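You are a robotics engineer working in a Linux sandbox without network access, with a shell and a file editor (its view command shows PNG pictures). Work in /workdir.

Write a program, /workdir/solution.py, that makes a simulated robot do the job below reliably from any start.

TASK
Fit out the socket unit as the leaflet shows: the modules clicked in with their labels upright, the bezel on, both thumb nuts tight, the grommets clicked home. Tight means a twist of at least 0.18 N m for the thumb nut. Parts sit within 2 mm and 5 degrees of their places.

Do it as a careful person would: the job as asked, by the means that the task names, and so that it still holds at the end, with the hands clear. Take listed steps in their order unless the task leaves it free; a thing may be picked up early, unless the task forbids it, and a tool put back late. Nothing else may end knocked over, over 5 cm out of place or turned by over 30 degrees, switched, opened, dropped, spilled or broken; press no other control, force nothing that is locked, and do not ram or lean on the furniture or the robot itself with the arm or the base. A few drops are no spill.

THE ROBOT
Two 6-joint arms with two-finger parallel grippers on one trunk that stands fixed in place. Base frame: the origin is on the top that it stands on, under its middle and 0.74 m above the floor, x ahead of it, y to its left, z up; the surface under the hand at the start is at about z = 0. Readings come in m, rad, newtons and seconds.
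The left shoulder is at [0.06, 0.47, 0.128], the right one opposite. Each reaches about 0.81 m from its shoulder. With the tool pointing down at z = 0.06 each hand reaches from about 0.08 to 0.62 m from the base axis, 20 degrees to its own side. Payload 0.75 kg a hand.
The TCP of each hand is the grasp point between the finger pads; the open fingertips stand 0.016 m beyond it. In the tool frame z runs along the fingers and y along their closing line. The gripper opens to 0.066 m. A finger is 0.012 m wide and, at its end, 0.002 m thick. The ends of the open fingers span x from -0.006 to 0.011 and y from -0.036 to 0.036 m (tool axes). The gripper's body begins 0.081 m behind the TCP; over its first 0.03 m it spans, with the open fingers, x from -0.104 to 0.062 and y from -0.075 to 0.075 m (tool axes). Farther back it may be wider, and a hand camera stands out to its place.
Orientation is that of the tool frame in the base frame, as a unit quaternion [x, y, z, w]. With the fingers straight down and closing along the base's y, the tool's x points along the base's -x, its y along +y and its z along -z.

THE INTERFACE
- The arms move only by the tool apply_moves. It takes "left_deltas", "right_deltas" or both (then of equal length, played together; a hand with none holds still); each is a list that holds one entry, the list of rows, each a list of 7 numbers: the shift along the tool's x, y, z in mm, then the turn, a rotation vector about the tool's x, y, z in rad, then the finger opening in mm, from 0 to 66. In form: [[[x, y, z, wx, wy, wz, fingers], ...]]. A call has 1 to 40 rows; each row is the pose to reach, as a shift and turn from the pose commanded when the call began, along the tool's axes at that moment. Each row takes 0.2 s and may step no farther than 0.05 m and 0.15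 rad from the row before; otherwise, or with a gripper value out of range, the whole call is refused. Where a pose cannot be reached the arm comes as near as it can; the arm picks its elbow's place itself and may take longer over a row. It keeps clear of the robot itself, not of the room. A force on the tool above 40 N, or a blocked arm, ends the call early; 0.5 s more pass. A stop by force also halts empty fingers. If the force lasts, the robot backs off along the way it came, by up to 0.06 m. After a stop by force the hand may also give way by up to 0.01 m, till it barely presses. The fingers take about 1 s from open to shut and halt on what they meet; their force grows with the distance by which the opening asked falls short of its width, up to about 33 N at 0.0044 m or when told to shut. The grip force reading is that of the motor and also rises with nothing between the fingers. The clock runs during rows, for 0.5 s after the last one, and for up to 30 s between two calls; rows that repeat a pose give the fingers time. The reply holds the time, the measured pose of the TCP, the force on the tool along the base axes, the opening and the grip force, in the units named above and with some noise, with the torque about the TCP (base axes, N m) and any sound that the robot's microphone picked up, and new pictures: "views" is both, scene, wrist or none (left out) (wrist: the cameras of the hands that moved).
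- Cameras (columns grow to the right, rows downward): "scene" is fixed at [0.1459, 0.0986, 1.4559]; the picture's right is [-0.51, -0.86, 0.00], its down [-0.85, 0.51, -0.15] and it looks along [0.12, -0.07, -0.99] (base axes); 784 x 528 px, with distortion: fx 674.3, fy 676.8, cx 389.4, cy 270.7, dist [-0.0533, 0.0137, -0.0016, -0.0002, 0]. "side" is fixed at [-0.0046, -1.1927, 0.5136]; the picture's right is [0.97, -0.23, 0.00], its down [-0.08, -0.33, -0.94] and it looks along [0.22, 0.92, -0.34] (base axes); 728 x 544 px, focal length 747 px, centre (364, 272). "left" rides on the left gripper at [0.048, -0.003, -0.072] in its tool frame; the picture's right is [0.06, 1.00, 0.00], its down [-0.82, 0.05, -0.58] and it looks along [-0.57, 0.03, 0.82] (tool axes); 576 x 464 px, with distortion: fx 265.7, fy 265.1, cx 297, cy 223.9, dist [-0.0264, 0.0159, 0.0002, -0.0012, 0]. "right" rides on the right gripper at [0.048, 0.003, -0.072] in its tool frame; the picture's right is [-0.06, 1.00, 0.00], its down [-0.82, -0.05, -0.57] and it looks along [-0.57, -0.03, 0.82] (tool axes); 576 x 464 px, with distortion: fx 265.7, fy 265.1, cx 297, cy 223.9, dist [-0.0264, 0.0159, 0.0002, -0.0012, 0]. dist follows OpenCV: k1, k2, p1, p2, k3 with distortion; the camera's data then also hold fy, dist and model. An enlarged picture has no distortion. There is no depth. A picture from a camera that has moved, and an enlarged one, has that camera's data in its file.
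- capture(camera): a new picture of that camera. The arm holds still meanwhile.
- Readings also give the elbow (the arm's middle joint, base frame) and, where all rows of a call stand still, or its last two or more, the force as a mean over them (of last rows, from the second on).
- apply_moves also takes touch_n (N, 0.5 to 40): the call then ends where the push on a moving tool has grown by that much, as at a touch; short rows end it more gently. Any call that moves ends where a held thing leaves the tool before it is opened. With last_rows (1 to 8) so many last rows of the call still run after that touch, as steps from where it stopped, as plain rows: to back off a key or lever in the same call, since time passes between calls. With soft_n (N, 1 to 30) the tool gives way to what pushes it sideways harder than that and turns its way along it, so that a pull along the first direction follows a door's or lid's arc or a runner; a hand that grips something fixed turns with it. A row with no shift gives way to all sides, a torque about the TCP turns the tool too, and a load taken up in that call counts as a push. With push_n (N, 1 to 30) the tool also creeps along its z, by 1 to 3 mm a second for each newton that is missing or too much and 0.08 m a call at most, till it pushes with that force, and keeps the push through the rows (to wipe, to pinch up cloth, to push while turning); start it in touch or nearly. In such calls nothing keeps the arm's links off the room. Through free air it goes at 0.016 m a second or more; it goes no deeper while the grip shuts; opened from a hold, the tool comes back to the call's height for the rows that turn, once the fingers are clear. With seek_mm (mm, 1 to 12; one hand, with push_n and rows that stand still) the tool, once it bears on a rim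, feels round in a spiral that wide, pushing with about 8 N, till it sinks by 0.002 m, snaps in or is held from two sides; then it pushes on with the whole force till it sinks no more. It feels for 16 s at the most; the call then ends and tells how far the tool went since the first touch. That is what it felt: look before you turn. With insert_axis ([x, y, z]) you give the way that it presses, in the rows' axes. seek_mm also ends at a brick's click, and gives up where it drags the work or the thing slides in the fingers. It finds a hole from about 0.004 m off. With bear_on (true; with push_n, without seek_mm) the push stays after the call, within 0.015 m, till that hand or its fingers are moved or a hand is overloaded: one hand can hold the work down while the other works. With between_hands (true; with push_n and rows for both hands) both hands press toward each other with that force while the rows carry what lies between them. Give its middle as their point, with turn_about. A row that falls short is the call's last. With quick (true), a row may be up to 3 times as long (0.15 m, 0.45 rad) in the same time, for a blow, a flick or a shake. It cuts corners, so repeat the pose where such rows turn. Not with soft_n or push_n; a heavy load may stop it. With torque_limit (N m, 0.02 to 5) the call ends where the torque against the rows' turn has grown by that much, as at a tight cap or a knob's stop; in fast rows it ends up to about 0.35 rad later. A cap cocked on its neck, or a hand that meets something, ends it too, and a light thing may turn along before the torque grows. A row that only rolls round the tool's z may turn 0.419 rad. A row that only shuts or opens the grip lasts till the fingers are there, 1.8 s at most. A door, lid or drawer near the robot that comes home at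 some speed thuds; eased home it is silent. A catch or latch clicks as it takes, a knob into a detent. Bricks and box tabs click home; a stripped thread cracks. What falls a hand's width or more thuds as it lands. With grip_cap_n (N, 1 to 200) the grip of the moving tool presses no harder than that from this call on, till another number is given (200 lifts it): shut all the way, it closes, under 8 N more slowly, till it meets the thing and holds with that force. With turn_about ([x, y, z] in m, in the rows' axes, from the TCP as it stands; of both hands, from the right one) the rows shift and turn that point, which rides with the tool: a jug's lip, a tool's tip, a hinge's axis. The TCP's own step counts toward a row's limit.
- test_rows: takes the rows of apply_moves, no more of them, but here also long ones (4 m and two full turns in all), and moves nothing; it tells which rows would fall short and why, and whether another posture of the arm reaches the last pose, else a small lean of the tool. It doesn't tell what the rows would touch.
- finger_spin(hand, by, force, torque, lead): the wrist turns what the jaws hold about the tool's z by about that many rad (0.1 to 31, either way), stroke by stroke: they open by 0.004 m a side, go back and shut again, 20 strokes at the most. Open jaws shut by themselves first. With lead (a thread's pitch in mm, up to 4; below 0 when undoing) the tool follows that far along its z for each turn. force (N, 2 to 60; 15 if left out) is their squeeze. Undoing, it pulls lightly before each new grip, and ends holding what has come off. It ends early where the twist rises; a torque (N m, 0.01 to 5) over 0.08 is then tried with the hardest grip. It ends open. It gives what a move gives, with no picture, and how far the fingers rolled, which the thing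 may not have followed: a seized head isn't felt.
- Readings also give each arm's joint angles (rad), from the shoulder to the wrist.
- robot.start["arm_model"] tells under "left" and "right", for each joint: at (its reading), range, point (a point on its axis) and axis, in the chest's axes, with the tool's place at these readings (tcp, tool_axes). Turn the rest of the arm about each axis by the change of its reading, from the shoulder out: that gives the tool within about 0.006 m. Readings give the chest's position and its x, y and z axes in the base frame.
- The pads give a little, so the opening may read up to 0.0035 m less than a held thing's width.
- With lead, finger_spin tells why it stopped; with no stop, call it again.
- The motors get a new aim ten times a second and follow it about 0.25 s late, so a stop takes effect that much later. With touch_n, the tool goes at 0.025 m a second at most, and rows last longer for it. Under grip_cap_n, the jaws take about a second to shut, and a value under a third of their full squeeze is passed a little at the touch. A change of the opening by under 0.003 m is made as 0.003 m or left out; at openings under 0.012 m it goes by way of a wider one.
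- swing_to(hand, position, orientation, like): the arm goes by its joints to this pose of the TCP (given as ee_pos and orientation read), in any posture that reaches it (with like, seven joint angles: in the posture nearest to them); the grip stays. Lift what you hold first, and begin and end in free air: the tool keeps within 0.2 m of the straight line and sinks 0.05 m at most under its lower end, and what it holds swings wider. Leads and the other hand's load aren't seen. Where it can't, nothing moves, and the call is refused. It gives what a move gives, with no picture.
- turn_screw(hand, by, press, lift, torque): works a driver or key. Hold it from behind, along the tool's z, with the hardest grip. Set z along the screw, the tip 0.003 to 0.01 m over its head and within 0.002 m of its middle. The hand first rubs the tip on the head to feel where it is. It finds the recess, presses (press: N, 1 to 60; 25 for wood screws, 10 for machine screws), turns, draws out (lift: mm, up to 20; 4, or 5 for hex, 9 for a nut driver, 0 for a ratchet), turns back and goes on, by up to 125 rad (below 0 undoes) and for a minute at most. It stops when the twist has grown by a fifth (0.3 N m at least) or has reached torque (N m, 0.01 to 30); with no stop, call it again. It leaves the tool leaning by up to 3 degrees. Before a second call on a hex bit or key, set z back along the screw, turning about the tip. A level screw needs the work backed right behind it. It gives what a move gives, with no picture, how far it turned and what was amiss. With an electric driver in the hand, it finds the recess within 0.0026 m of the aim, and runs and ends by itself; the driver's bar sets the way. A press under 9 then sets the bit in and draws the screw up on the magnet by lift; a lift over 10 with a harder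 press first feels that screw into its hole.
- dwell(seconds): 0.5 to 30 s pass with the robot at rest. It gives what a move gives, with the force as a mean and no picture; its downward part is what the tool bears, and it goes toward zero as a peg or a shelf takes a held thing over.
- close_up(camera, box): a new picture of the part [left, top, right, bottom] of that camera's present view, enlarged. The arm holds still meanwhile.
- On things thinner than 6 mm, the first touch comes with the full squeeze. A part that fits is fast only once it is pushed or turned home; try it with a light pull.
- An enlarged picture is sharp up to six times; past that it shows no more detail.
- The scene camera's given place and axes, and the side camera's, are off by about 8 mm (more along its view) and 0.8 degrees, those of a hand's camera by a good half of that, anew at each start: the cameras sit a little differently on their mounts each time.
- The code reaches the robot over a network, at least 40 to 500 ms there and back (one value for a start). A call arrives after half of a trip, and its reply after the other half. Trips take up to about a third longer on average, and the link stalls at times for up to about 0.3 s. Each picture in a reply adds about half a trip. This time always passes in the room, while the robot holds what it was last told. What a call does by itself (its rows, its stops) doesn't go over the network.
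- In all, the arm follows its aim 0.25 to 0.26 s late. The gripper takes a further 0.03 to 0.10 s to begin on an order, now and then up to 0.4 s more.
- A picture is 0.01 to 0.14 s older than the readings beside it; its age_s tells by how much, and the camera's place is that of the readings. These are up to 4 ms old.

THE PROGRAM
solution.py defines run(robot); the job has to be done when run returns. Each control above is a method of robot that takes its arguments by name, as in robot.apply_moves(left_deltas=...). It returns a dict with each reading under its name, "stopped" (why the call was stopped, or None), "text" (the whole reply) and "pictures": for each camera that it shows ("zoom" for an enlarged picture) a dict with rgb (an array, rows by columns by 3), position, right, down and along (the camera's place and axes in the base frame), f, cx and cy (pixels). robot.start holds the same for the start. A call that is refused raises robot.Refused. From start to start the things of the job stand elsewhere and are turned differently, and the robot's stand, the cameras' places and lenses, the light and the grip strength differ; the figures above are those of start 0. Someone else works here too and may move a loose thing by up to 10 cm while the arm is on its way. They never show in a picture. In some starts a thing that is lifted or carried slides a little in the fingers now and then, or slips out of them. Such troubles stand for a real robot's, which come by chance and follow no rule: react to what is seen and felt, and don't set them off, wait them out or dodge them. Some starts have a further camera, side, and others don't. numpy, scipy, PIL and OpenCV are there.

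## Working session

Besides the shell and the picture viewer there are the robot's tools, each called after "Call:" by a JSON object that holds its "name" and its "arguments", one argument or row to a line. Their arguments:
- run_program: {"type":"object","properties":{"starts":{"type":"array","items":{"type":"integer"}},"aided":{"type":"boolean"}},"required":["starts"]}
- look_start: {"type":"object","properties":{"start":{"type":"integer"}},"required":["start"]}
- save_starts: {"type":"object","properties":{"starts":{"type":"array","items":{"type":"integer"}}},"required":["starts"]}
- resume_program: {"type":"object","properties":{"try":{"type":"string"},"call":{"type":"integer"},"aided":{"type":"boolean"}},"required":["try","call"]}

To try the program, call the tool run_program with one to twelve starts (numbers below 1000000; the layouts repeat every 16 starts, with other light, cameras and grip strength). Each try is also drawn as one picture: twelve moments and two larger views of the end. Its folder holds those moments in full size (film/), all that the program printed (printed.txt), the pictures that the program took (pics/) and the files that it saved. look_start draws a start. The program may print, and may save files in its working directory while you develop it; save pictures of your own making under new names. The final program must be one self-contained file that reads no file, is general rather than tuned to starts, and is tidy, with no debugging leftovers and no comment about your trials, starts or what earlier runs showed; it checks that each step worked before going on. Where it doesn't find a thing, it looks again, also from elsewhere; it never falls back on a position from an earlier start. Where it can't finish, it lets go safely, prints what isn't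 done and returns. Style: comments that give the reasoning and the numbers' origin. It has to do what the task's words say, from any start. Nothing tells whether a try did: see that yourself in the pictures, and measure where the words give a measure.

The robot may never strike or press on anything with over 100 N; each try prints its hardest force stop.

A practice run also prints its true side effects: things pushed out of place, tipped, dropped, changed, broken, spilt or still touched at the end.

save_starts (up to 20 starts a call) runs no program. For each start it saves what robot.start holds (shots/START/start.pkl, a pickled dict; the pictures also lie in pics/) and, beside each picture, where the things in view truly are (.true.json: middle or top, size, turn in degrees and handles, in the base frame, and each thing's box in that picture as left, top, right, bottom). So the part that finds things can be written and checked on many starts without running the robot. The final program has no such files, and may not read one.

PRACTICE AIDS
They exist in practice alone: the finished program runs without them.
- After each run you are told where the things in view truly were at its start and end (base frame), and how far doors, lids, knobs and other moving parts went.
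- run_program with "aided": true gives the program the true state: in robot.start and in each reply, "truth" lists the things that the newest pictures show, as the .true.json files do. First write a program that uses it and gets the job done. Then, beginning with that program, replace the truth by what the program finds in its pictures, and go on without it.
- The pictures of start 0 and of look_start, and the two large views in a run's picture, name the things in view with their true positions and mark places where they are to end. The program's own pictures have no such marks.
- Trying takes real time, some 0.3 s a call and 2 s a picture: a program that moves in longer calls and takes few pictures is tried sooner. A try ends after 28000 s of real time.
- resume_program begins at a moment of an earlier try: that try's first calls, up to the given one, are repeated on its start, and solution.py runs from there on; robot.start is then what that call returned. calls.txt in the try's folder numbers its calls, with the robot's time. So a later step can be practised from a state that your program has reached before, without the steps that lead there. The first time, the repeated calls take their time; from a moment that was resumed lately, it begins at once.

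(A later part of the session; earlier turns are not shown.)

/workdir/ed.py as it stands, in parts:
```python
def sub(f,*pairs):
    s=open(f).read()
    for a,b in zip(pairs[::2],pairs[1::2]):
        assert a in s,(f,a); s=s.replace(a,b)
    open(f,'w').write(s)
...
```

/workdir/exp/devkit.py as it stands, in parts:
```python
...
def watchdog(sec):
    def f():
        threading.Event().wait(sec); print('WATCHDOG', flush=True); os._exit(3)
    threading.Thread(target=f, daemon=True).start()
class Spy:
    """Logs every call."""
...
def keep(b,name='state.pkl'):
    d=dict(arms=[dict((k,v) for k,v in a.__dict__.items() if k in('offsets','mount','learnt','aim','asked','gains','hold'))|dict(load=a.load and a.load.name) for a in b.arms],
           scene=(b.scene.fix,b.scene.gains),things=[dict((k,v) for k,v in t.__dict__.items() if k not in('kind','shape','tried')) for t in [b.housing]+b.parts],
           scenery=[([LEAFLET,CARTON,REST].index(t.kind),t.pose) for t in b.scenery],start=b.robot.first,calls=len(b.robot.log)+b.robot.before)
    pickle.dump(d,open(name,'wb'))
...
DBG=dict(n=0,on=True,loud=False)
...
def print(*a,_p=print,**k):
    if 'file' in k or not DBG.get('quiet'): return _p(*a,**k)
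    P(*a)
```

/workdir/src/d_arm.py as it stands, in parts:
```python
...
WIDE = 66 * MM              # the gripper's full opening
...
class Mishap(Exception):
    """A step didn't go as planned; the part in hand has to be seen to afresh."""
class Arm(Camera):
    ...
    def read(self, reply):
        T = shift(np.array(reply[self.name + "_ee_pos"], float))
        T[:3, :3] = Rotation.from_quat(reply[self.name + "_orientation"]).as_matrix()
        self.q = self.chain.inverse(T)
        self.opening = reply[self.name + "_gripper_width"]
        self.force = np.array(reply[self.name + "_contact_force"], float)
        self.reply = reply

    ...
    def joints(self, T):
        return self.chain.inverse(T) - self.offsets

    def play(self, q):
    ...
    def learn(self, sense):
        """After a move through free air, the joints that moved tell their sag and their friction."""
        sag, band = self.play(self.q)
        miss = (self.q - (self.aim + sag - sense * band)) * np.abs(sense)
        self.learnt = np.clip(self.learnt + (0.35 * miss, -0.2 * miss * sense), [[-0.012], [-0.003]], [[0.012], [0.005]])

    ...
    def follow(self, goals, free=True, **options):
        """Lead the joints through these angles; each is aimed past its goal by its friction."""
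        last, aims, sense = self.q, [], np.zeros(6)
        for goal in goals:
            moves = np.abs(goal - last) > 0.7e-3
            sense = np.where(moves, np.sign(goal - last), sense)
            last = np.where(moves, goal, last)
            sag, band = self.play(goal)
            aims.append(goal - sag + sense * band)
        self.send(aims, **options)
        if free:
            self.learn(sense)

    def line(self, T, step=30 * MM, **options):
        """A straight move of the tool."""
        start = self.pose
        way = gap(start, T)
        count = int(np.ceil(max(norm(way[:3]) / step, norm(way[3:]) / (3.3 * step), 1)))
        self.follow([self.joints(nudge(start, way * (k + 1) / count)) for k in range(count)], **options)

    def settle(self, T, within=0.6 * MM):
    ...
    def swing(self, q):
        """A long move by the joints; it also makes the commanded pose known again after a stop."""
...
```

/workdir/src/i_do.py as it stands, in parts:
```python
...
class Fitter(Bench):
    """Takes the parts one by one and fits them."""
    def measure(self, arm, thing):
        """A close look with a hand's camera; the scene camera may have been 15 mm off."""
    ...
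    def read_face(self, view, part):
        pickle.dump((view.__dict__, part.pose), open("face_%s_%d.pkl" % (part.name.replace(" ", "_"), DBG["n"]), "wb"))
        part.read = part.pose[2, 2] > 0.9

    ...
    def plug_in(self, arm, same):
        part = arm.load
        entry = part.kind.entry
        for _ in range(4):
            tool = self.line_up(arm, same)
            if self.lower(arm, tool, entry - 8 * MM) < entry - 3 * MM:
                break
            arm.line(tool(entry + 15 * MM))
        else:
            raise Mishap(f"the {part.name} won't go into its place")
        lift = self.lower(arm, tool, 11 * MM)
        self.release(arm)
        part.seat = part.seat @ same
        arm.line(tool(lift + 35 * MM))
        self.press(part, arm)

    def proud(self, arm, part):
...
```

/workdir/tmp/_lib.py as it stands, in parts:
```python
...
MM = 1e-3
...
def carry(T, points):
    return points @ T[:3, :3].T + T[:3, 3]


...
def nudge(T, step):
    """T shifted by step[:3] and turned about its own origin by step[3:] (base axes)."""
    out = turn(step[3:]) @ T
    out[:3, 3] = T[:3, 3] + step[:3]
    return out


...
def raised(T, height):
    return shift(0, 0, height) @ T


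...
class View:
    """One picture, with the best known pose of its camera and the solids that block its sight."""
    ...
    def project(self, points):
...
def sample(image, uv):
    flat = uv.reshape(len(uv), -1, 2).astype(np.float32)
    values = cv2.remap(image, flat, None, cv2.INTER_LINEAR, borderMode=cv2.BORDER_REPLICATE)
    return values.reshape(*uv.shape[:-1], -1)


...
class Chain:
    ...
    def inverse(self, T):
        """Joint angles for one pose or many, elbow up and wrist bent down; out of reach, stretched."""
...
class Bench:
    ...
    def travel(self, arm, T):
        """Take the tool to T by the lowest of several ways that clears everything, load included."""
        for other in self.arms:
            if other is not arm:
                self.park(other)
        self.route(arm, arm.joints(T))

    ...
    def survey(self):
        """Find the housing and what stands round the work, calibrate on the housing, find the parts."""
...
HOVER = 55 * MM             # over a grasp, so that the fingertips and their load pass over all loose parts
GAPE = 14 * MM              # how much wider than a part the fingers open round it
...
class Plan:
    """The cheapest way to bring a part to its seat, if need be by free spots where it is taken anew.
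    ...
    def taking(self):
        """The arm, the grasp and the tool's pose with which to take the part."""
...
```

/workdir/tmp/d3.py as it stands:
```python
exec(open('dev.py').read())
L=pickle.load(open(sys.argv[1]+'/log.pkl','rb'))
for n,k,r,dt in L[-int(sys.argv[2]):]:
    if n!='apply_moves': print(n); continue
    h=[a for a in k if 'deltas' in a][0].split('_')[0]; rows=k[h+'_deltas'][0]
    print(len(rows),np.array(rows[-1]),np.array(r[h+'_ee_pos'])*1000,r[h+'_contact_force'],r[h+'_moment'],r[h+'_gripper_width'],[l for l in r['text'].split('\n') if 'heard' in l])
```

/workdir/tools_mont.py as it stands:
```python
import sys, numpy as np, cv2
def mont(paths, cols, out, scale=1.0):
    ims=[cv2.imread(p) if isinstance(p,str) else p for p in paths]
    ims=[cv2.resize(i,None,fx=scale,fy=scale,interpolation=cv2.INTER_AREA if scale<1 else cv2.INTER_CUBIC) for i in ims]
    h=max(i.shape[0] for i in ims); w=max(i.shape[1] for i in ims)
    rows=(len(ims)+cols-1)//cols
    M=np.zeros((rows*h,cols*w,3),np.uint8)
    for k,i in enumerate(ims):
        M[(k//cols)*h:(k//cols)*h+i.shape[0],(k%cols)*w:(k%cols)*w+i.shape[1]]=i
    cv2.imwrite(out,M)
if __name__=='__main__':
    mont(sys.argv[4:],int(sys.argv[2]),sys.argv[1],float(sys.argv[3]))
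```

```bash
cd /workdir && cat dev.py && ls runs/014_start16 | head -80 && cat runs/014_start16/out.txt && python tmp/d3.py runs/014_start16 60
```

```text
import sys,pickle,glob,json,time,os
import numpy as np, cv2
np.set_printoptions(precision=2,suppress=True,linewidth=200)
_src=''.join(open(f).read() for f in sorted(glob.glob('/workdir/src/[a-y]_*.py')))
open('/workdir/tmp/_lib.py','w').write(_src)
exec(compile(_src,'/workdir/tmp/_lib.py','exec'))
from tools_mont import mont
def canvas(v,sc=1,gamma=.75):
    return cv2.resize((255*(v.rgb[...,::-1]/255.)**gamma).astype('u1'),None,fx=sc,fy=sc,interpolation=cv2.INTER_CUBIC)
def dots(im,v,pts,sc=1,col=(0,0,255),r=7):
    for u in v.project(pts):
        if np.abs(u).max()<3000: cv2.circle(im,tuple(np.round(((u+.5)*sc-.5)*8).astype(int).tolist()),r,col,-1,cv2.LINE_AA,3)
    return im
def overlay(v,shape,T,sc=1,im=None,col=(0,0,255),others=()):
    if im is None: im=canvas(v,sc)
    return dots(im,v,carry(T,shape.points[v.shows(shape,T,shape.points,others)]),sc,col)
def plot(series,size=(260,260),title=''):
    im=np.full((size[1],size[0],3),255,'u1'); P=np.vstack([np.c_[x,y] for x,y in series]); lo,hi=P.min(0),P.max(0)+1e-9
    f=lambda p:tuple(int(v) for v in (15+(p[0]-lo[0])/(hi[0]-lo[0])*(size[0]-30),size[1]-15-(p[1]-lo[1])/(hi[1]-lo[1])*(size[1]-45)))
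    cv2.line(im,f((0,lo[1])),f((0,hi[1])),(200,200,200)); cv2.line(im,f((lo[0],0)),f((hi[0],0)),(200,200,200)); cv2.rectangle(im,(0,0),(size[0]-1,size[1]-1),(0,0,0))
    for (x,y),c in zip(series,[(255,0,0),(0,140,0),(0,0,255),(0,0,0),(200,0,200),(0,160,200)]*5):
        for p in zip(x,y): cv2.circle(im,f(p),2,c,-1)
    cv2.putText(im,'%s x %.3g..%.3g y %.3g..%.3g'%(title,lo[0],hi[0],lo[1],hi[1]),(3,14),0,.38,(0,0,0)); return im
calls.txt
dbg001.jpg
dbg002.jpg
dbg003.jpg
dbg004.jpg
dbg005.jpg
dbg006.jpg
dbg007.jpg
dbg008.jpg
dbg009.jpg
dbg010.jpg
dbg011.jpg
dbg012.jpg
dbg013.jpg
dbg014.jpg
dbg015.jpg
dbg016.jpg
dbg017.jpg
dbg018.jpg
dbg019.jpg
dbg020.jpg
dbg021.jpg
dbg022.jpg
dbg023.jpg
dbg024.jpg
dbg025.jpg
dbg026.jpg
dbg027.jpg
dbg028.jpg
dbg029.jpg
dbg030.jpg
dbg031.jpg
dbg032.jpg
face_first_mains_module_2.pkl
face_second_mains_module_17.pkl
film
film.png
log.pkl
out.txt
pics
printed.txt
solution.py
state0.pkl
state1.pkl
first mains module left 0 12 1 None
   touch right 0.4099 0.0126 [ 0.6   0.75 12.05  7.69  0.41  0.81] [-0.6  0.8  8. ]
   press 14 [-0.41 -0.23 10.09  4.21  3.22  0.67] [ 1.6  6.  16.9] [-0.13, 0.11, -0.05] 
   press 18 [-0.5  -0.14  9.49  2.29  2.37  0.6 ] [ 1.2  4.7 22.9] [-0.25, 0.28, -0.1] 
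   press 22 [-0.48 -0.16  8.97  3.    0.44  0.46] [ 1.8  4.  27.9] [-0.27, 0.27, -0.08] 
   press 26 [-0.43  0.08 -0.03 -6.49  7.04  1.64] [ 5.1 12.9 19.6] [-0.17, 0.09, -0.06] heard: snap
   proud 0.0009
DONE first mains module 139 34
second mains module left 0 0 0 None
   touch right 0.4254 0.0142 [  87.65 -117.5   105.52   18.45   -3.17 -410.57] [-3.6 -7.2 -1.3]
   press 14 [  82.1  -125.65  175.66  -44.76   29.55 -413.11] [-2.4 -2.8 -5.2] [0.18, -0.12, 0.04] 
   press 18 [  84.27 -124.75  242.61  -46.69   29.48 -413.54] [-4.9 -7.2 -7.2] [0.2, -0.14, -0.02] 
   press 22 [  89.74 -120.64  307.59  -59.62   31.31 -413.19] [ -6.3  -9.3 -12.1] [0.25, -0.1, 0.06] 
   press 26 [  90.66 -119.46  308.53  -54.33   27.75 -413.12] [ -8.   -9.4 -14.2] [0.59, -0.35, 0.04] 
   press 30 [  91.17 -119.16  306.97  -58.28   29.77 -410.53] [3.4 4.2 6.9] [0.24, -0.11, 0.01] 
   press 34 [  91.51 -117.97  304.26  -64.87   34.91 -410.63] [-1.9 -1.6 -0.1] [0.29, -0.32, -0.04] 
   proud 0.0133
DONE second mains module 205 82
3 [-3.38  5.76 10.57  0.03 -0.02 -0.01  0.  ] [194.9 -62.1 105.8] [4.6, -20.6, 1.6] [0.23, 0.01, 0.01] 0.0439 []
1 [ 0.42 -5.96  2.39  0.   -0.    0.    0.  ] [193.3 -65.1 109.7] [-1.8, 10.3, -5.4] [-0.23, -0.15, 0.04] 0.0439 []
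1 [ 4.6   3.48 15.04 -0.02  0.03  0.    0.  ] [190.8 -63.4 106.5] [0.7, -1.2, 2.8] [-0.08, 0.04, -0.01] 0.0439 []
1 [ -2.86   0.9  -17.23   0.02  -0.03  -0.     0.  ] [191.5 -64.1 106. ] [5.3, -21.1, 1.2] [0.22, 0.01, -0.05] 0.0439 []
1 [ 0.79 -1.01 -0.66 -0.   -0.    0.    0.  ] [192.3 -64.1 106.4] [4.3, -16.0, -0.5] [-0.02, -0.07, 0.0] 0.0439 []
1 [-1.53 -3.16 -6.65  0.01 -0.01  0.01  0.  ] [191.6 -66.  110.8] [3.8, -14.7, -1.1] [0.23, 0.11, 0.02] 0.0439 []
1 [ 1.66  3.86  6.27 -0.01  0.01 -0.01  0.  ] [190.4 -63.7 106.6] [6.5, -21.6, 1.4] [0.22, -0.02, -0.02] 0.0439 []
close_up
1 [-2.13  0.4  12.59 -0.01  0.02  0.01  0.  ] [191.  -63.7 107. ] [-4.2, 15.1, -3.3] [-0.08, -0.11, 0.01] 0.0439 []
1 [ 1.26  2.2  14.23 -0.01  0.01 -0.    0.  ] [192.  -63.9  97.4] [0.9, -3.1, 3.9] [0.32, -0.01, -0.01] 0.0439 []
1 [  1.62  -3.54 -17.56   0.01  -0.03   0.     0.  ] [191.8 -63.5  95.8] [4.4, -15.8, -0.6] [0.07, 0.11, -0.01] 0.0439 []
1 [-2.1  -2.31 -5.87  0.01 -0.01  0.    0.  ] [191.3 -64.2  98.5] [1.7, -4.6, -3.6] [0.22, 0.1, 0.02] 0.0439 []
close_up
1 [ 2.24  2.82  4.56 -0.    0.01  0.    0.  ] [190.6 -63.6  98.6] [5.6, -19.8, 0.4] [0.2, -0.01, 0.02] 0.0439 []
1 [-2.31  2.14 14.36 -0.02  0.02 -0.01  0.  ] [190.7 -64.   96.2] [-4.6, 16.8, -3.5] [-0.21, -0.1, 0.03] 0.0439 []
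1 [  1.37  -0.25 -14.21   0.02  -0.02   0.     0.  ] [190.5 -63.8  96.1] [3.7, -14.0, -1.3] [-0.13, -0.05, 0.03] 0.0439 []
1 [-0.66  0.97 -0.9  -0.   -0.   -0.    0.  ] [191.1 -63.5  96.6] [2.6, -12.0, -2.4] [-0.27, -0.03, -0.01] 0.0439 []
1 [ 0.89 -2.89 -2.46  0.01 -0.    0.01  0.  ] [190.6 -63.6 100. ] [1.1, -5.0, -3.4] [-0.17, -0.13, 0.04] 0.0439 []
1 [-0.08  4.47 20.41 -0.02  0.03 -0.    0.  ] [191.4 -61.9  97. ] [-0.5, 2.7, -0.3] [-0.09, -0.04, 0.02] 0.0439 []
3 [ 1.33 -2.73 11.3  -0.   -0.    0.    0.  ] [191.5 -64.2  88.5] [-0.5, -1.7, 3.2] [0.15, 0.01, -0.02] 0.0439 []
3 [-0.13  0.16 10.99  0.    0.   -0.    0.  ] [191.6 -64.2  77.7] [3.0, -6.9, 6.7] [0.3, 0.04, 0.02] 0.0439 []
1 [ 0.   0.   0.   0.   0.   0.  52.8] [191.3 -64.2  76.7] [1.2, -2.8, 3.8] [0.23, 0.04, -0.01] 0.0529 []
22 [  0.01  -2.5  -36.79   0.03  -0.02  -2.01  52.8 ] [191.1 -64.1 108.7] [-1.4, 6.4, -1.2] [-0.01, 0.01, 0.01] 0.0523 []
22 [-0.84  0.29  3.91 -0.02 -0.01  1.51 52.8 ] [190.1 -63.5 103. ] [-1.5, 6.6, -1.4] [-0.09, -0.09, 0.02] 0.0523 []
22 [ 0.04  0.02 -0.46  0.    0.    2.52 52.8 ] [190.2 -64.4 103.8] [-1.1, 5.0, -1.3] [-0.25, -0.13, 0.02] 0.0523 []
22 [-1.1  -0.65 -7.06  0.   -0.01  1.13 52.8 ] [189.8 -63.7 104.1] [-3.9, 14.8, -2.8] [-0.24, -0.01, 0.06] 0.0523 []
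23 [  -8.46 -188.58 -128.67   -0.01    0.03   -0.72   52.8 ] [189.1 -64.2 105.2] [-5.0, 15.1, -4.9] [-0.3, -0.03, 0.01] 0.0523 []
23 [   9.73 -215.77  -94.42   -0.01    0.01   -1.58   52.8 ] [260.7 -59.7 141.1] [-5.0, 9.9, -2.5] [-0.22, -0.21, 0.01] 0.0523 []
22 [ 141.47 -108.69  -16.74   -0.01   -0.01   -1.55   52.8 ] [261.9 -60.8 141.9] [-1.4, 2.2, 0.6] [-0.14, -0.1, 0.02] 0.0523 []
19 [-78.66 178.19  54.67  -0.03  -0.03  -0.67  20.  ] [ 302.5 -281.   268.3] [-3.7, -2.5, -2.7] [-0.1, 0.27, 0.0] 0.0202 []
19 [-39.31 256.35 122.74  -0.04  -0.02  -0.74  20.  ] [ 277.7 -165.4  213.5] [-4.7, -6.9, -3.7] [-0.26, 0.12, -0.01] 0.0202 []
capture
close_up
21 [-5.64 10.27 52.41  0.02 -0.03 -0.06 20.  ] [ 280.  -175.9  181.1] [-3.6, -6.2, -1.7] [-0.23, 0.11, 0.0] 0.0202 []
1 [-0.04  0.33 -0.   -0.   -0.    0.   20.  ] [ 280.1 -175.8  181.2] [-3.7, -5.6, -2.5] [-0.21, 0.11, -0.03] 0.0202 []
1 [-0.04  0.4  -0.   -0.   -0.    0.   20.  ] [ 280.2 -175.6  181.3] [-3.6, -5.5, -1.8] [-0.21, 0.13, -0.01] 0.0202 []
1 [-0.02  0.22 -0.   -0.   -0.    0.   20.  ] [ 280.2 -175.4  181.4] [-2.5, -4.0, -1.4] [-0.19, 0.05, -0.01] 0.0202 []
1 [-0.02  0.22 -0.   -0.   -0.    0.   20.  ] [ 279.7 -174.7  181.6] [-1.8, -3.4, -0.7] [-0.14, 0.08, 0.01] 0.0202 []
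1 [-0.03  0.22 -0.   -0.   -0.    0.   20.  ] [ 279.7 -174.6  181.7] [-3.4, -6.2, -1.9] [-0.1, 0.03, 0.02] 0.0202 []
1 [-0.01  0.13 -0.   -0.   -0.    0.   20.  ] [ 279.8 -174.5  181.8] [-2.7, -5.5, -2.2] [-0.07, 0.03, 0.0] 0.0202 []
24 [ 68.87 -73.48 -52.12   0.02   0.02   0.26  20.  ] [ 300.3 -272.8  235.6] [1.5, -0.3, 3.8] [-0.16, 0.2, 0.01] 0.0202 []
23 [-48.39  90.4   57.05  -0.02  -0.02  -0.26  20.  ] [ 279.2 -175.9  174.1] [-3.6, -7.2, -1.3] [-0.23, 0.11, 0.01] 0.0202 []
5 [  7.06  -6.2  -73.38  -0.     0.07   0.02  20.  ] [ 274.3 -184.   243.6] [-2.4, -2.8, -5.2] [0.18, -0.12, 0.04] 0.0202 []
5 [ -3.46  -3.08 -64.78  -0.     0.01   0.01  20.  ] [ 276.4 -182.5  310.6] [-4.9, -7.2, -7.2] [0.2, -0.14, -0.02] 0.0202 []
10 [ -4.62  -2.58 -62.97  -0.     0.01   0.01  20.  ] [ 281.1 -177.2  375.7] [-6.3, -9.3, -12.1] [0.25, -0.1, 0.06] 0.0202 []
15 [  3.47  -0.03 -55.92  -0.01   0.01   0.01  20.  ] [ 282.  -176.   376.7] [-8.0, -9.4, -14.2] [0.59, -0.35, 0.04] 0.0202 []
5 [-0.73  0.08  3.27 -0.    0.01 -0.   20.  ] [ 282.5 -175.7  375.1] [3.4, 4.2, 6.9] [0.24, -0.11, 0.01] 0.0202 []
5 [-2.14 -0.02  4.38 -0.    0.01 -0.   20.  ] [ 282.8 -174.5  372.3] [-1.9, -1.6, -0.1] [0.29, -0.32, -0.04] 0.0202 []
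22 [  92.07 -102.45  -11.86    0.     -0.06    0.33   20.  ] [ 315.8 -308.2  386.1] [7.6, 5.1, 10.3] [-0.06, 0.25, 0.05] 0.0202 []
22 [-44.88 132.65 213.98   0.    -0.04  -0.39  20.  ] [ 284.3 -178.7  175.2] [1.1, 0.8, 2.9] [-0.18, 0.16, -0.04] 0.0202 []
close_up
19 [ 177.93 -155.81  -99.19    0.04   -0.01    0.68   20.  ] [ 310.  -411.9  261.5] [0.0, 1.3, -5.5] [0.13, -0.24, 0.04] 0.0202 []
19 [ 189.48  -93.68 -116.22    0.05    0.05    0.77   20.  ] [ 148.  -562.7  364.3] [0.9, 0.7, -5.4] [-0.23, -0.12, -0.05] 0.0202 []
22 [-132.57 -135.05  -13.1     0.01    0.      1.37   58.8 ] [247.4 -13.3 143.5] [6.7, -16.6, 3.6] [0.25, 0.07, -0.01] 0.0583 []
21 [-202.47  -14.6    79.53    0.01   -0.01    1.31   58.8 ] [247.2 -13.  143.4] [7.0, -16.4, 2.0] [0.04, 0.11, -0.01] 0.0583 []
21 [-127.53   94.5   121.6    -0.     -0.01    1.     58.8 ] [243.8 -12.2 142.5] [7.1, -16.8, 2.7] [0.26, 0.14, -0.02] 0.0583 []
21 [   7.01 -144.23   -1.48    0.      0.01   -0.79   58.8 ] [374.   43.2 144.2] [3.5, -5.8, 1.4] [0.06, 0.04, -0.03] 0.0583 []
21 [  27.34 -173.49   40.28    0.      0.01   -0.83   58.8 ] [451.6 199.2  93.1] [11.2, -8.3, -0.6] [0.13, 0.24, -0.03] 0.0583 []
capture
close_up
```

```bash
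cd /workdir && cat > tmp/d4.py <<'E'
exec(open('dev.py').read())
L=pickle.load(open(sys.argv[1]+'/log.pkl','rb'))
a,b=int(sys.argv[2]),int(sys.argv[3])
for i,(n,k,r,dt) in list(enumerate(L))[a:b or None]:
    t=' / '.join(l for l in r['text'].split('\n') if not re.match(r'(left|right)[_ ]|chest|t:|truth|picture',l))[:400]
    if n!='apply_moves': print(i,n,t); continue
    h=[a for a in k if 'deltas' in a][0].split('_')[0]; rows=k[h+'_deltas'][0]
    print(i,h,len(rows),np.array(r[h+'_joint angles']),r['stopped'],t)
E
python tmp/d4.py runs/014_start16 -41 -25; python - <<'E'
import pickle
L=pickle.load(open('/workdir/runs/014_start16/log.pkl','rb'))
print(L[-36][2].keys()); print(L[-36][2]['text'])
d=pickle.load(open('/workdir/runs/008_start16/state.pkl','rb'))
print([a['offsets'] for a in d['arms']])
E
```

```text
90 left 3 [1.31 0.75 0.   0.88 0.07 1.5  0.61] None 
91 left 3 [1.31 0.76 0.   0.9  0.07 1.47 0.61] None 
92 left 1 [1.31 0.76 0.   0.91 0.07 1.47 0.61] None 
93 left 22 [1.31 0.74 0.   0.84 0.05 1.55 2.62] None 
94 left 22 [1.31 0.76 0.   0.82 0.05 1.57 1.13] None 
95 left 22 [ 1.31  0.76  0.    0.81  0.05  1.57 -1.4 ] None 
96 left 22 [ 1.32  0.76  0.    0.81  0.04  1.57 -3.05] None 
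97 left 23 [ 1.32  0.76  0.    0.81  0.04  1.57 -3.05] None 
98 left 23 [ 1.19  0.96  0.    0.31  0.04  1.87 -2.69] None 
99 left 22 [ 1.19  0.99  0.    0.25  0.05  1.9  -2.66] None 
100 right 19 [ 0.69 -0.19  0.    1.65 -0.04  1.64  0.04] None 
101 right 19 [ 0.97  0.02  0.    1.59 -0.03  1.49 -0.03] None 
102 capture taken
103 close_up 3.46 times; it has an f, cx and cy of its own
104 right 21 [ 0.95 -0.    0.    1.74 -0.05  1.35 -0.03] None 
105 right 1 [ 0.95 -0.    0.    1.74 -0.05  1.35 -0.03] None 
dict_keys(['stopped', 'text', 't', 'left_ee_pos', 'left_orientation', 'left_contact_force', 'left_moment', 'left_gripper_width', 'left_grasp_force', 'left_joint angles', 'left_elbow', 'right_ee_pos', 'right_orientation', 'right_contact_force', 'right_moment', 'right_gripper_width', 'right_grasp_force', 'right_joint angles', 'right_elbow', "left joints allow a turn about the tool's z of", 'chest position', 'chest axes'])
t: 385.2
left_ee_pos: [0.1902, -0.0644, 0.1038]
left_orientation: [0.976, 0.214, -0.025, 0.001]
left_contact_force: [-1.1, 5.0, -1.3]
left_moment: [-0.25, -0.13, 0.02]
left_gripper_width: 0.0523
left_grasp_force: 0.1
left_joint angles: [1.314, 0.759, 0.0, 0.815, 0.049, 1.567, -1.396]
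left_elbow: [0.1241, 0.2279, 0.304]
right_ee_pos: [0.2188, -0.4547, 0.3276]
right_orientation: [0.012, 1.0, -0.018, 0.021]
right_contact_force: [0.5, 0.2, -0.1]
right_moment: [-0.01, 0.02, 0.01]
right_gripper_width: 0.0202
right_grasp_force: 0.0
right_joint angles: [0.147, -0.611, 0.0, 1.773, -0.044, 1.944, 0.152]
right_elbow: [-0.0621, -0.488, 0.4078]
left joints allow a turn about the tool's z of: [1.571, -4.363]
chest position: [-0.0, -0.0001, 0.1278]
chest axes: [[1.0, 0.0, 0.0], [0.0, 1.0, 0.0], [0.0, 0.0, 1.0]]
[array([-0.02324266,  0.00140632,  0.005171  ,  0.04762354, -0.00793239,
       -0.00564563]), array([-0.02404088, -0.00059413, -0.00615251,  0.04381093,  0.04896951,
       -0.03187192])]
```

```bash
cd /workdir && cat > tmp/f1.py <<'E'
exec(open('dev.py').read())
def load(f):
    d,pose=pickle.load(open(f,'rb')); v=View.__new__(View); v.__dict__.update(d); return v,pose
def flat(v,T,w=50,res=6):
    a=(np.arange(w*res)+.5)/res-w/2
    g=np.stack(np.meshgrid(a,-a,[0.]),-1)[:,:,0]*MM
    return sample(v.rgb,v.project(carry(T,g)))
if __name__=='__main__':
    ims=[]
    for f in sys.argv[1:]:
        v,T=load(f); ims.append(flat(v,T)[...,::-1]); ims.append(cv2.resize(v.rgb[...,::-1],(372,300)))
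    cv2.imwrite('tmp/o.png',np.hstack(ims))
E
python tmp/f1.py runs/014_start16/face_*.pkl; ls shots | head -30; ls shots/0; ls pics | head; ls runs
```

```text
0
1
10
11
12
13
14
15
2
3
4
5
6
7
8
9
pics
start.pkl
002_start0
003_start3
004_start3
004_start4
004_start9
005_start9
006_start16
006_start17
006_start18
006_start19
006_start20
006_start21
006_start22
006_start23
007_start16
007_start19
007_start20
008_start16
008_start19
009_start16
010_start16
011_start16
012_start16
013_start16
014_start16
```

View /workdir/tmp/o.png

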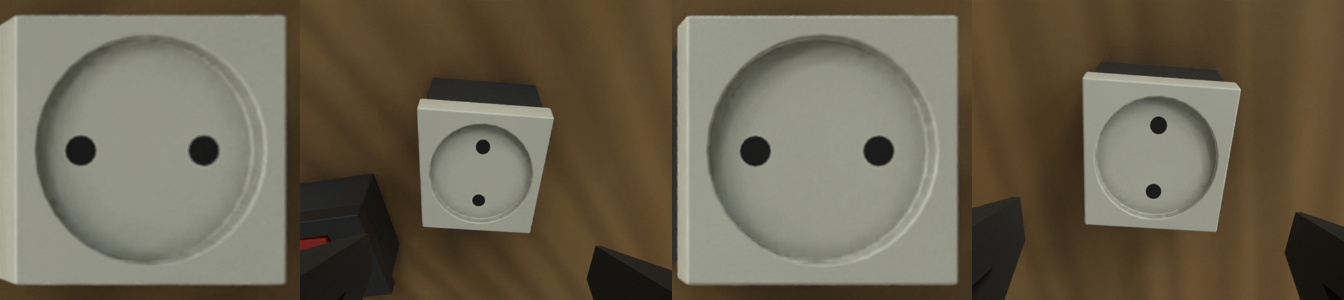

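```bash
cd /workdir && cat ed.py build.py && cat > tmp/p1.py <<'E'
exec(open('ed.py').read())
sub('src/d_arm.py','''        return self.chain.inverse(T) - self.offsets
''','''        return (self.chain.inverse(T) - self.offsets + np.pi) % (2 * np.pi) - np.pi
''')
sub('src/d_arm.py','''        if free:
            self.learn(sense)
''','''        if free:
            if np.abs(self.q - goals[-1]).max() > 0.1:
                self.swing(self.q)
                raise Mishap(f"the {self.name} arm fell short of its goal")
            self.learn(sense)
''')
sub('src/d_arm.py','''        self.follow([self.joints(nudge(start, way * (k + 1) / count)) for k in range(count)], **options)
''','''        goals = np.array([self.joints(nudge(start, way * (k + 1) / count)) for k in range(count)])
        low, high = self.chain.limits.T
        if np.abs(np.diff([self.q, *goals], axis=0)).max() > 1 or (np.clip(goals[-1], low, high) != goals[-1]).any():
            raise Mishap(f"the {self.name} arm's joints don't allow that move")
        self.follow(goals, **options)
''')
sub('src/i_do.py','''        part.seat = part.seat @ same
        arm.line(tool(lift + 35 * MM))
''','''        arm.line(tool(lift + 35 * MM))
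        part.seat = part.seat @ same
''')
E
python tmp/p1.py && cat > exp/e5.py <<'E'
def run(robot):
    watchdog(900); robot=Spy(robot); DBG['quiet']=True; t0=time.time()
    b=Fitter(robot); b.survey(); keep(b); print('calls',len(robot.log), [(p.name[:8],None if p.pose is None else round(p.pose[2,2],1)) for p in b.parts])
    for p in b.parts[:9]:
        if p.pose is None or p.pose[2,2]<.9: continue
        try:
            arm,grasp,tool=Plan(b,p).taking(); arm.asked=min(grasp.width+GAPE,WIDE)
            b.travel(arm,raised(tool,HOVER)); v=b.measure(arm,p); b.read_face(v,p)
        except Mishap as e: print(p.name,repr(e))
E
python build.py exp/devkit.py exp/e5.py
```

```text
def sub(f,*pairs):
    s=open(f).read()
    for a,b in zip(pairs[::2],pairs[1::2]):
        assert a in s,(f,a); s=s.replace(a,b)
    open(f,'w').write(s)
def between(f,a,b,new):
    s=open(f).read(); i=s.index(a); j=s.index(b,i) if b else len(s); open(f,'w').write(s[:i]+new+s[j:])
import glob,sys
src=''.join(open(f).read() for f in sorted(glob.glob('/workdir/src/[a-y]_*.py')))
for f in sys.argv[1:]: src+=open(f).read()
compile(src,'solution.py','exec'); open('/workdir/solution.py','w').write(src); print(len(src.split('\n')),'lines')
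1749 lines
```

Call:
{"name": "run_program", "arguments": {
  "starts": [33,34,36,37,39,46],
  "aided": true
}}

```text
start 33: the program ran to its end; ended at 339 s after 108 calls; force stops 0; side effects: none; picture: runs/015_start33/film.png
truly, at the start (base frame, m): socket unit housing middle [0.235, -0.08, 0.033], turned -88.0 degrees; bezel middle [0.46, -0.16, 0.019], turned -79.0 degrees; mains socket module middle [0.368, 0.058, 0.02], turned 4.0 degrees; mains socket module middle [0.226, 0.126, 0.02], turned 81.0 degrees; switch module middle [0.34, 0.282, 0.02], turned -88.0 degrees; charging module middle [0.365, -0.526, 0.011], turned -54.0 degrees; laptop module middle [0.213, -0.352, 0.011], turned -91.0 degrees; video module middle [0.431, 0.142, 0.011], turned -37.0 degrees; network module middle [0.285, -0.279, 0.011], turned 37.0 degrees; network module middle [0.469, -0.47, 0.011], turned 169.0 degrees; audio module middle [0.098, -0.239, 0.011], turned 37.0 degrees; thumb nut middle [0.421, -0.351, 0.007], turned -179.0 degrees; cable grommet middle [0.454, 0.052, 0.014], turned 45.0 degrees; thumb nut middle [0.404, -0.449, 0.007], turned 90.0 degrees; cable grommet middle [0.541, 0.091, 0.014], turned 140.0 degrees; trunking carton middle [0.67, -0.53, 0.055], turned -88.0 degrees
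truly, at the end (base frame, m): socket unit housing middle [0.235, -0.08, 0.033], turned -88.0 degrees; bezel middle [0.46, -0.16, 0.019], turned -79.0 degrees; mains socket module middle [0.368, 0.058, 0.02], turned 4.0 degrees; mains socket module middle [0.226, 0.126, 0.02], turned 81.0 degrees; switch module middle [0.34, 0.282, 0.02], turned -88.0 degrees; charging module middle [0.365, -0.526, 0.011], turned -54.0 degrees; laptop module middle [0.213, -0.352, 0.011], turned -91.0 degrees; video module middle [0.431, 0.142, 0.011], turned -37.0 degrees; network module middle [0.285, -0.279, 0.011], turned 37.0 degrees; network module middle [0.469, -0.47, 0.011], turned 169.0 degrees; audio module middle [0.098, -0.239, 0.011], turned 37.0 degrees; thumb nut middle [0.421, -0.351, 0.007], turned -179.0 degrees; cable grommet middle [0.454, 0.052, 0.014], turned 45.0 degrees; thumb nut middle [0.404, -0.449, 0.007], turned 90.0 degrees; cable grommet middle [0.541, 0.091, 0.014], turned 140.0 degrees; module carton middle [0.675, 0.33, 0.055], turned -93.0 degrees

start 34: the program ran to its end; ended at 256 s after 93 calls; force stops 0; side effects: none; picture: runs/015_start34/film.png
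truly, at the start (base frame, m): socket unit housing middle [0.164, 0.053, 0.033], turned 76.0 degrees; bezel middle [0.424, 0.091, 0.019], turned -93.0 degrees; mains socket module middle [0.47, 0.398, 0.02], turned -162.0 degrees; mains socket module middle [0.115, 0.269, 0.02], turned -70.0 degrees; switch module middle [0.343, 0.307, 0.02], turned -9.0 degrees; charging module middle [0.368, -0.133, 0.011], turned 59.0 degrees; laptop module middle [0.283, -0.128, 0.011], turned -156.0 degrees; video module middle [0.323, 0.383, 0.011], turned 155.0 degrees; network module middle [0.367, -0.232, 0.011], turned 144.0 degrees; network module middle [0.091, -0.287, 0.011], turned -86.0 degrees; audio module middle [0.089, -0.13, 0.011], turned 22.0 degrees; thumb nut middle [0.281, -0.266, 0.007], turned 41.0 degrees; cable grommet middle [0.494, 0.284, 0.014], turned -70.0 degrees; thumb nut middle [0.337, -0.336, 0.007], turned -133.0 degrees; cable grommet middle [0.273, 0.3, 0.014], turned -32.0 degrees; bezel rest middle [0.424, 0.091, 0.007], turned -93.0 degrees
truly, at the end (base frame, m): socket unit housing middle [0.164, 0.053, 0.033], turned 76.0 degrees; bezel middle [0.424, 0.091, 0.019], turned -93.0 degrees; mains socket module middle [0.47, 0.398, 0.02], turned -162.0 degrees; mains socket module middle [0.115, 0.269, 0.02], turned -70.0 degrees; switch module middle [0.343, 0.307, 0.02], turned -9.0 degrees; charging module middle [0.368, -0.133, 0.011], turned 59.0 degrees; laptop module middle [0.283, -0.128, 0.011], turned -156.0 degrees; video module middle [0.323, 0.383, 0.011], turned 155.0 degrees; network module middle [0.367, -0.232, 0.011], turned 144.0 degrees; network module middle [0.091, -0.287, 0.011], turned -86.0 degrees; audio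 module middle [0.089, -0.13, 0.011], turned 22.0 degrees; thumb nut middle [0.281, -0.266, 0.007], turned 41.0 degrees; cable grommet middle [0.494, 0.284, 0.014], turned -70.0 degrees; thumb nut middle [0.337, -0.336, 0.007], turned -133.0 degrees; cable grommet middle [0.273, 0.3, 0.014], turned -32.0 degrees; bezel rest middle [0.424, 0.091, 0.007], turned -93.0 degrees

start 36: the program ran to its end; ended at 295 s after 105 calls; force stops 0; side effects: none; picture: runs/015_start36/film.png
truly, at the start (base frame, m): socket unit housing middle [0.128, 0.05, 0.033], turned -90.0 degrees; bezel middle [0.406, -0.023, 0.019], turned -83.0 degrees; mains socket module middle [0.056, 0.238, 0.02], turned 152.0 degrees; mains socket module middle [0.244, 0.345, 0.02], turned -175.0 degrees; switch module middle [0.474, 0.185, 0.02], turned 70.0 degrees; charging module middle [0.28, -0.159, 0.011], turned 87.0 degrees; laptop module middle [0.428, -0.401, 0.011], turned 109.0 degrees; video module middle [0.358, 0.208, 0.011], turned -2.0 degrees; network module middle [0.159, -0.325, 0.011], turned -152.0 degrees; network module middle [0.274, 0.049, 0.011], turned 90.0 degrees; audio module middle [0.318, -0.259, 0.011], turned -51.0 degrees; thumb nut middle [0.466, -0.264, 0.007], turned -158.0 degrees; cable grommet middle [0.443, 0.365, 0.014], turned -153.0 degrees; thumb nut middle [0.175, -0.131, 0.007], turned -161.0 degrees; cable grommet middle [0.366, 0.269, 0.014], turned -97.0 degrees; bezel rest middle [0.406, -0.023, 0.007], turned -83.0 degrees
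truly, at the end (base frame, m): socket unit housing middle [0.128, 0.05, 0.033], turned -90.0 degrees; bezel middle [0.406, -0.023, 0.019], turned -83.0 degrees; mains socket module middle [0.056, 0.238, 0.02], turned 152.0 degrees; mains socket module middle [0.244, 0.345, 0.02], turned -175.0 degrees; switch module middle [0.474, 0.185, 0.02], turned 70.0 degrees; charging module middle [0.28, -0.159, 0.011], turned 87.0 degrees; laptop module middle [0.428, -0.401, 0.011], turned 109.0 degrees; video module middle [0.358, 0.208, 0.011], turned -2.0 degrees; network module middle [0.159, -0.325, 0.011], turned -152.0 degrees; network module middle [0.274, 0.049, 0.011], turned 90.0 degrees; audio module middle [0.318, -0.259, 0.011], turned -51.0 degrees; thumb nut middle [0.466, -0.264, 0.007], turned -158.0 degrees; cable grommet middle [0.443, 0.365, 0.014], turned -153.0 degrees; thumb nut middle [0.175, -0.131, 0.007], turned -161.0 degrees; cable grommet middle [0.366, 0.269, 0.014], turned -97.0 degrees; bezel rest middle [0.406, -0.023, 0.007], turned -83.0 degrees

start 37: the program ran to its end; ended at 283 s after 95 calls; force stops 0; side effects: none; picture: runs/015_start37/film.png
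truly, at the start (base frame, m): socket unit housing middle [0.171, -0.148, 0.033], turned 85.0 degrees; bezel middle [0.456, -0.051, 0.019], turned -89.0 degrees; mains socket module middle [0.462, 0.365, 0.02], turned 78.0 degrees; mains socket module middle [0.227, 0.238, 0.02], turned -173.0 degrees; switch module middle [0.207, 0.084, 0.02], turned -44.0 degrees; charging module middle [0.301, -0.266, 0.011], turned 26.0 degrees; laptop module middle [0.174, -0.351, 0.011], turned -137.0 degrees; video module middle [0.451, 0.183, 0.011], turned 171.0 degrees; network module middle [0.55, -0.228, 0.011], turned -53.0 degrees; network module middle [0.318, -0.156, 0.011], turned -144.0 degrees; audio module middle [0.309, -0.021, 0.011], turned 100.0 degrees; thumb nut middle [0.352, -0.42, 0.007], turned -24.0 degrees; cable grommet middle [0.316, 0.039, 0.014], turned 52.0 degrees; thumb nut middle [0.51, -0.307, 0.007], turned -19.0 degrees; cable grommet middle [0.294, 0.125, 0.014], turned -3.0 degrees; bezel rest middle [0.456, -0.051, 0.007], turned -89.0 degrees
truly, at the end (base frame, m): socket unit housing middle [0.171, -0.148, 0.033], turned 85.0 degrees; bezel middle [0.456, -0.051, 0.019], turned -89.0 degrees; mains socket module middle [0.462, 0.365, 0.02], turned 78.0 degrees; mains socket module middle [0.227, 0.238, 0.02], turned -173.0 degrees; switch module middle [0.207, 0.084, 0.02], turned -44.0 degrees; charging module middle [0.301, -0.266, 0.011], turned 26.0 degrees; laptop module middle [0.174, -0.351, 0.011], turned -137.0 degrees; video module middle [0.451, 0.183, 0.011], turned 171.0 degrees; network module middle [0.55, -0.228, 0.011], turned -53.0 degrees; network module middle [0.318, -0.156, 0.011], turned -144.0 degrees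; audio module middle [0.309, -0.021, 0.011], turned 100.0 degrees; thumb nut middle [0.352, -0.42, 0.007], turned -24.0 degrees; cable grommet middle [0.316, 0.039, 0.014], turned 52.0 degrees; thumb nut middle [0.51, -0.307, 0.007], turned -19.0 degrees; cable grommet middle [0.294, 0.125, 0.014], turned -3.0 degrees; bezel rest middle [0.456, -0.051, 0.007], turned -89.0 degrees

start 39: the program ran to its end; ended at 269 s after 91 calls; force stops 0; side effects: none; picture: runs/015_start39/film.png
truly, at the start (base frame, m): socket unit housing middle [0.147, 0.015, 0.033], turned 97.0 degrees; bezel middle [0.421, 0.04, 0.019], turned -87.0 degrees; mains socket module middle [0.332, 0.367, 0.02], turned 9.0 degrees; mains socket module middle [0.374, 0.273, 0.02], turned -129.0 degrees; switch module middle [0.236, 0.227, 0.02], turned -135.0 degrees; charging module middle [0.177, -0.257, 0.011], turned 67.0 degrees; laptop module middle [0.279, -0.06, 0.011], turned 34.0 degrees; video module middle [0.41, 0.398, 0.011], turned 19.0 degrees; network module middle [0.242, -0.328, 0.011], turned 96.0 degrees; network module middle [0.319, -0.246, 0.011], turned 81.0 degrees; audio module middle [0.393, -0.344, 0.011], turned -175.0 degrees; thumb nut middle [0.074, -0.171, 0.007], turned 62.0 degrees; cable grommet middle [0.12, 0.238, 0.014], turned -99.0 degrees; thumb nut middle [0.344, -0.131, 0.007], turned -105.0 degrees; cable grommet middle [0.137, 0.3, 0.014], turned 142.0 degrees; bezel rest middle [0.421, 0.04, 0.007], turned -87.0 degrees
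truly, at the end (base frame, m): socket unit housing middle [0.147, 0.015, 0.033], turned 97.0 degrees; bezel middle [0.421, 0.04, 0.019], turned -87.0 degrees; mains socket module middle [0.332, 0.367, 0.02], turned 9.0 degrees; mains socket module middle [0.374, 0.273, 0.02], turned -129.0 degrees; switch module middle [0.236, 0.227, 0.02], turned -135.0 degrees; charging module middle [0.177, -0.257, 0.011], turned 67.0 degrees; laptop module middle [0.279, -0.06, 0.011], turned 34.0 degrees; video module middle [0.41, 0.398, 0.011], turned 19.0 degrees; network module middle [0.242, -0.328, 0.011], turned 96.0 degrees; network module middle [0.319, -0.246, 0.011], turned 81.0 degrees; audio module middle [0.393, -0.344, 0.011], turned -175.0 degrees; thumb nut middle [0.074, -0.171, 0.007], turned 62.0 degrees; cable grommet middle [0.12, 0.238, 0.014], turned -99.0 degrees; thumb nut middle [0.344, -0.131, 0.007], turned -105.0 degrees; cable grommet middle [0.137, 0.3, 0.014], turned 142.0 degrees; bezel rest middle [0.421, 0.04, 0.007], turned -87.0 degrees

start 46: the program ran to its end; ended at 257 s after 84 calls; force stops 0; side effects: none; picture: runs/015_start46/film.png
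truly, at the start (base frame, m): socket unit housing middle [0.129, 0.07, 0.033], turned -90.0 degrees; bezel middle [0.336, -0.047, 0.019], turned -92.0 degrees; mains socket module middle [0.52, 0.244, 0.02], turned -46.0 degrees; mains socket module middle [0.255, 0.374, 0.02], turned 8.0 degrees; switch module middle [0.364, 0.201, 0.02], turned -3.0 degrees; charging module middle [0.131, -0.199, 0.011], turned -126.0 degrees; laptop module middle [0.452, -0.187, 0.011], turned -170.0 degrees; video module middle [0.435, 0.225, 0.011], turned -162.0 degrees; network module middle [0.35, -0.241, 0.011], turned 132.0 degrees; network module middle [0.235, -0.228, 0.011], turned 13.0 degrees; audio module middle [0.307, -0.328, 0.011], turned -43.0 degrees; thumb nut middle [0.138, -0.335, 0.007], turned -106.0 degrees; cable grommet middle [0.253, 0.153, 0.014], turned -54.0 degrees; thumb nut middle [0.092, -0.105, 0.007], turned -128.0 degrees; cable grommet middle [0.251, 0.226, 0.014], turned -101.0 degrees; bezel rest middle [0.336, -0.047, 0.007], turned -92.0 degrees
truly, at the end (base frame, m): socket unit housing middle [0.129, 0.07, 0.033], turned -90.0 degrees; bezel middle [0.336, -0.047, 0.019], turned -92.0 degrees; mains socket module middle [0.52, 0.244, 0.02], turned -46.0 degrees; mains socket module middle [0.255, 0.374, 0.02], turned 8.0 degrees; switch module middle [0.364, 0.201, 0.02], turned -3.0 degrees; charging module middle [0.131, -0.199, 0.011], turned -126.0 degrees; laptop module middle [0.452, -0.187, 0.011], turned -170.0 degrees; video module middle [0.435, 0.225, 0.011], turned -162.0 degrees; network module middle [0.35, -0.241, 0.011], turned 132.0 degrees; network module middle [0.235, -0.228, 0.011], turned 13.0 degrees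; audio module middle [0.307, -0.328, 0.011], turned -43.0 degrees; thumb nut middle [0.138, -0.335, 0.007], turned -106.0 degrees; cable grommet middle [0.253, 0.153, 0.014], turned -54.0 degrees; thumb nut middle [0.092, -0.105, 0.007], turned -128.0 degrees; cable grommet middle [0.251, 0.226, 0.014], turned -101.0 degrees; bezel rest middle [0.336, -0.047, 0.007], turned -92.0 degrees
```

```bash
cd /workdir && cat runs/015_start*/out.txt && cat > tmp/f2.py <<'E'
exec(open('tmp/f1.py').read().split("if __name__")[0])
ims=[]
for f in sys.argv[2:]:
    v,T=load(f); im=flat(v,T,res=4)[...,::-1].copy(); cv2.putText(im,f.split('start')[1][:2]+f.split('face')[1][:7],(2,10),0,.35,(0,255,255)); ims.append(im)
c=int(sys.argv[1]); ims+=[0*ims[0]]*(-len(ims)%c)
cv2.imwrite('tmp/o.png',np.vstack([np.hstack(ims[i:i+c]) for i in range(0,len(ims),c)]))
E
python tmp/f2.py 6 runs/015_start*/face_*.pkl
```

```text
calls 99 [('first ma', np.float64(1.0)), ('second m', np.float64(1.0)), ('switch m', np.float64(1.0)), ('charging', np.float64(0.1)), ('laptop m', np.float64(0.1)), ('video mo', np.float64(0.1)), ('blue net', np.float64(0.1)), ('yellow n', np.float64(0.1)), ('audio mo', np.float64(0.1)), ('bezel', np.float64(1.0)), ('first th', np.float64(1.0)), ('second t', np.float64(1.0)), ('first gr', np.float64(1.0)), ('second g', np.float64(1.0))]
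calls 85 [('first ma', np.float64(1.0)), ('second m', np.float64(1.0)), ('switch m', np.float64(1.0)), ('charging', np.float64(0.0)), ('laptop m', np.float64(0.1)), ('video mo', np.float64(0.1)), ('blue net', np.float64(0.1)), ('yellow n', np.float64(0.1)), ('audio mo', np.float64(0.0)), ('bezel', np.float64(1.0)), ('first th', np.float64(1.0)), ('second t', np.float64(1.0)), ('first gr', np.float64(1.0)), ('second g', np.float64(1.0))]
calls 98 [('first ma', np.float64(1.0)), ('second m', np.float64(1.0)), ('switch m', np.float64(1.0)), ('charging', np.float64(0.1)), ('laptop m', np.float64(0.0)), ('video mo', np.float64(0.1)), ('blue net', np.float64(0.1)), ('yellow n', np.float64(0.1)), ('audio mo', np.float64(0.1)), ('bezel', np.float64(1.0)), ('first th', np.float64(1.0)), ('second t', np.float64(1.0)), ('first gr', np.float64(1.0)), ('second g', np.float64(1.0))]
calls 82 [('first ma', np.float64(1.0)), ('second m', np.float64(1.0)), ('switch m', np.float64(1.0)), ('charging', np.float64(0.1)), ('laptop m', np.float64(0.1)), ('video mo', np.float64(0.1)), ('blue net', np.float64(0.1)), ('yellow n', np.float64(0.1)), ('audio mo', np.float64(0.0)), ('bezel', np.float64(1.0)), ('first th', np.float64(1.0)), ('second t', np.float64(1.0)), ('first gr', np.float64(-1.0)), ('second g', np.float64(-1.0))]
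calls 85 [('first ma', np.float64(1.0)), ('second m', np.float64(1.0)), ('switch m', np.float64(1.0)), ('charging', np.float64(0.1)), ('laptop m', np.float64(0.1)), ('video mo', np.float64(0.1)), ('blue net', np.float64(0.0)), ('yellow n', np.float64(0.0)), ('audio mo', np.float64(0.0)), ('bezel', np.float64(1.0)), ('first th', np.float64(1.0)), ('second t', np.float64(1.0)), ('first gr', np.float64(1.0)), ('second g', np.float64(1.0))]
second mains module Mishap("the second mains module isn't where it was")
calls 80 [('first ma', np.float64(1.0)), ('second m', np.float64(1.0)), ('switch m', np.float64(1.0)), ('charging', np.float64(0.1)), ('laptop m', np.float64(0.1)), ('video mo', np.float64(0.1)), ('blue net', np.float64(0.0)), ('yellow n', np.float64(0.1)), ('audio mo', np.float64(0.1)), ('bezel', np.float64(1.0)), ('first th', np.float64(1.0)), ('second t', np.float64(1.0)), ('first gr', np.float64(1.0)), ('second g', np.float64(1.0))]
second mains module Mishap('no way was found to take the second mains module to its place')
```

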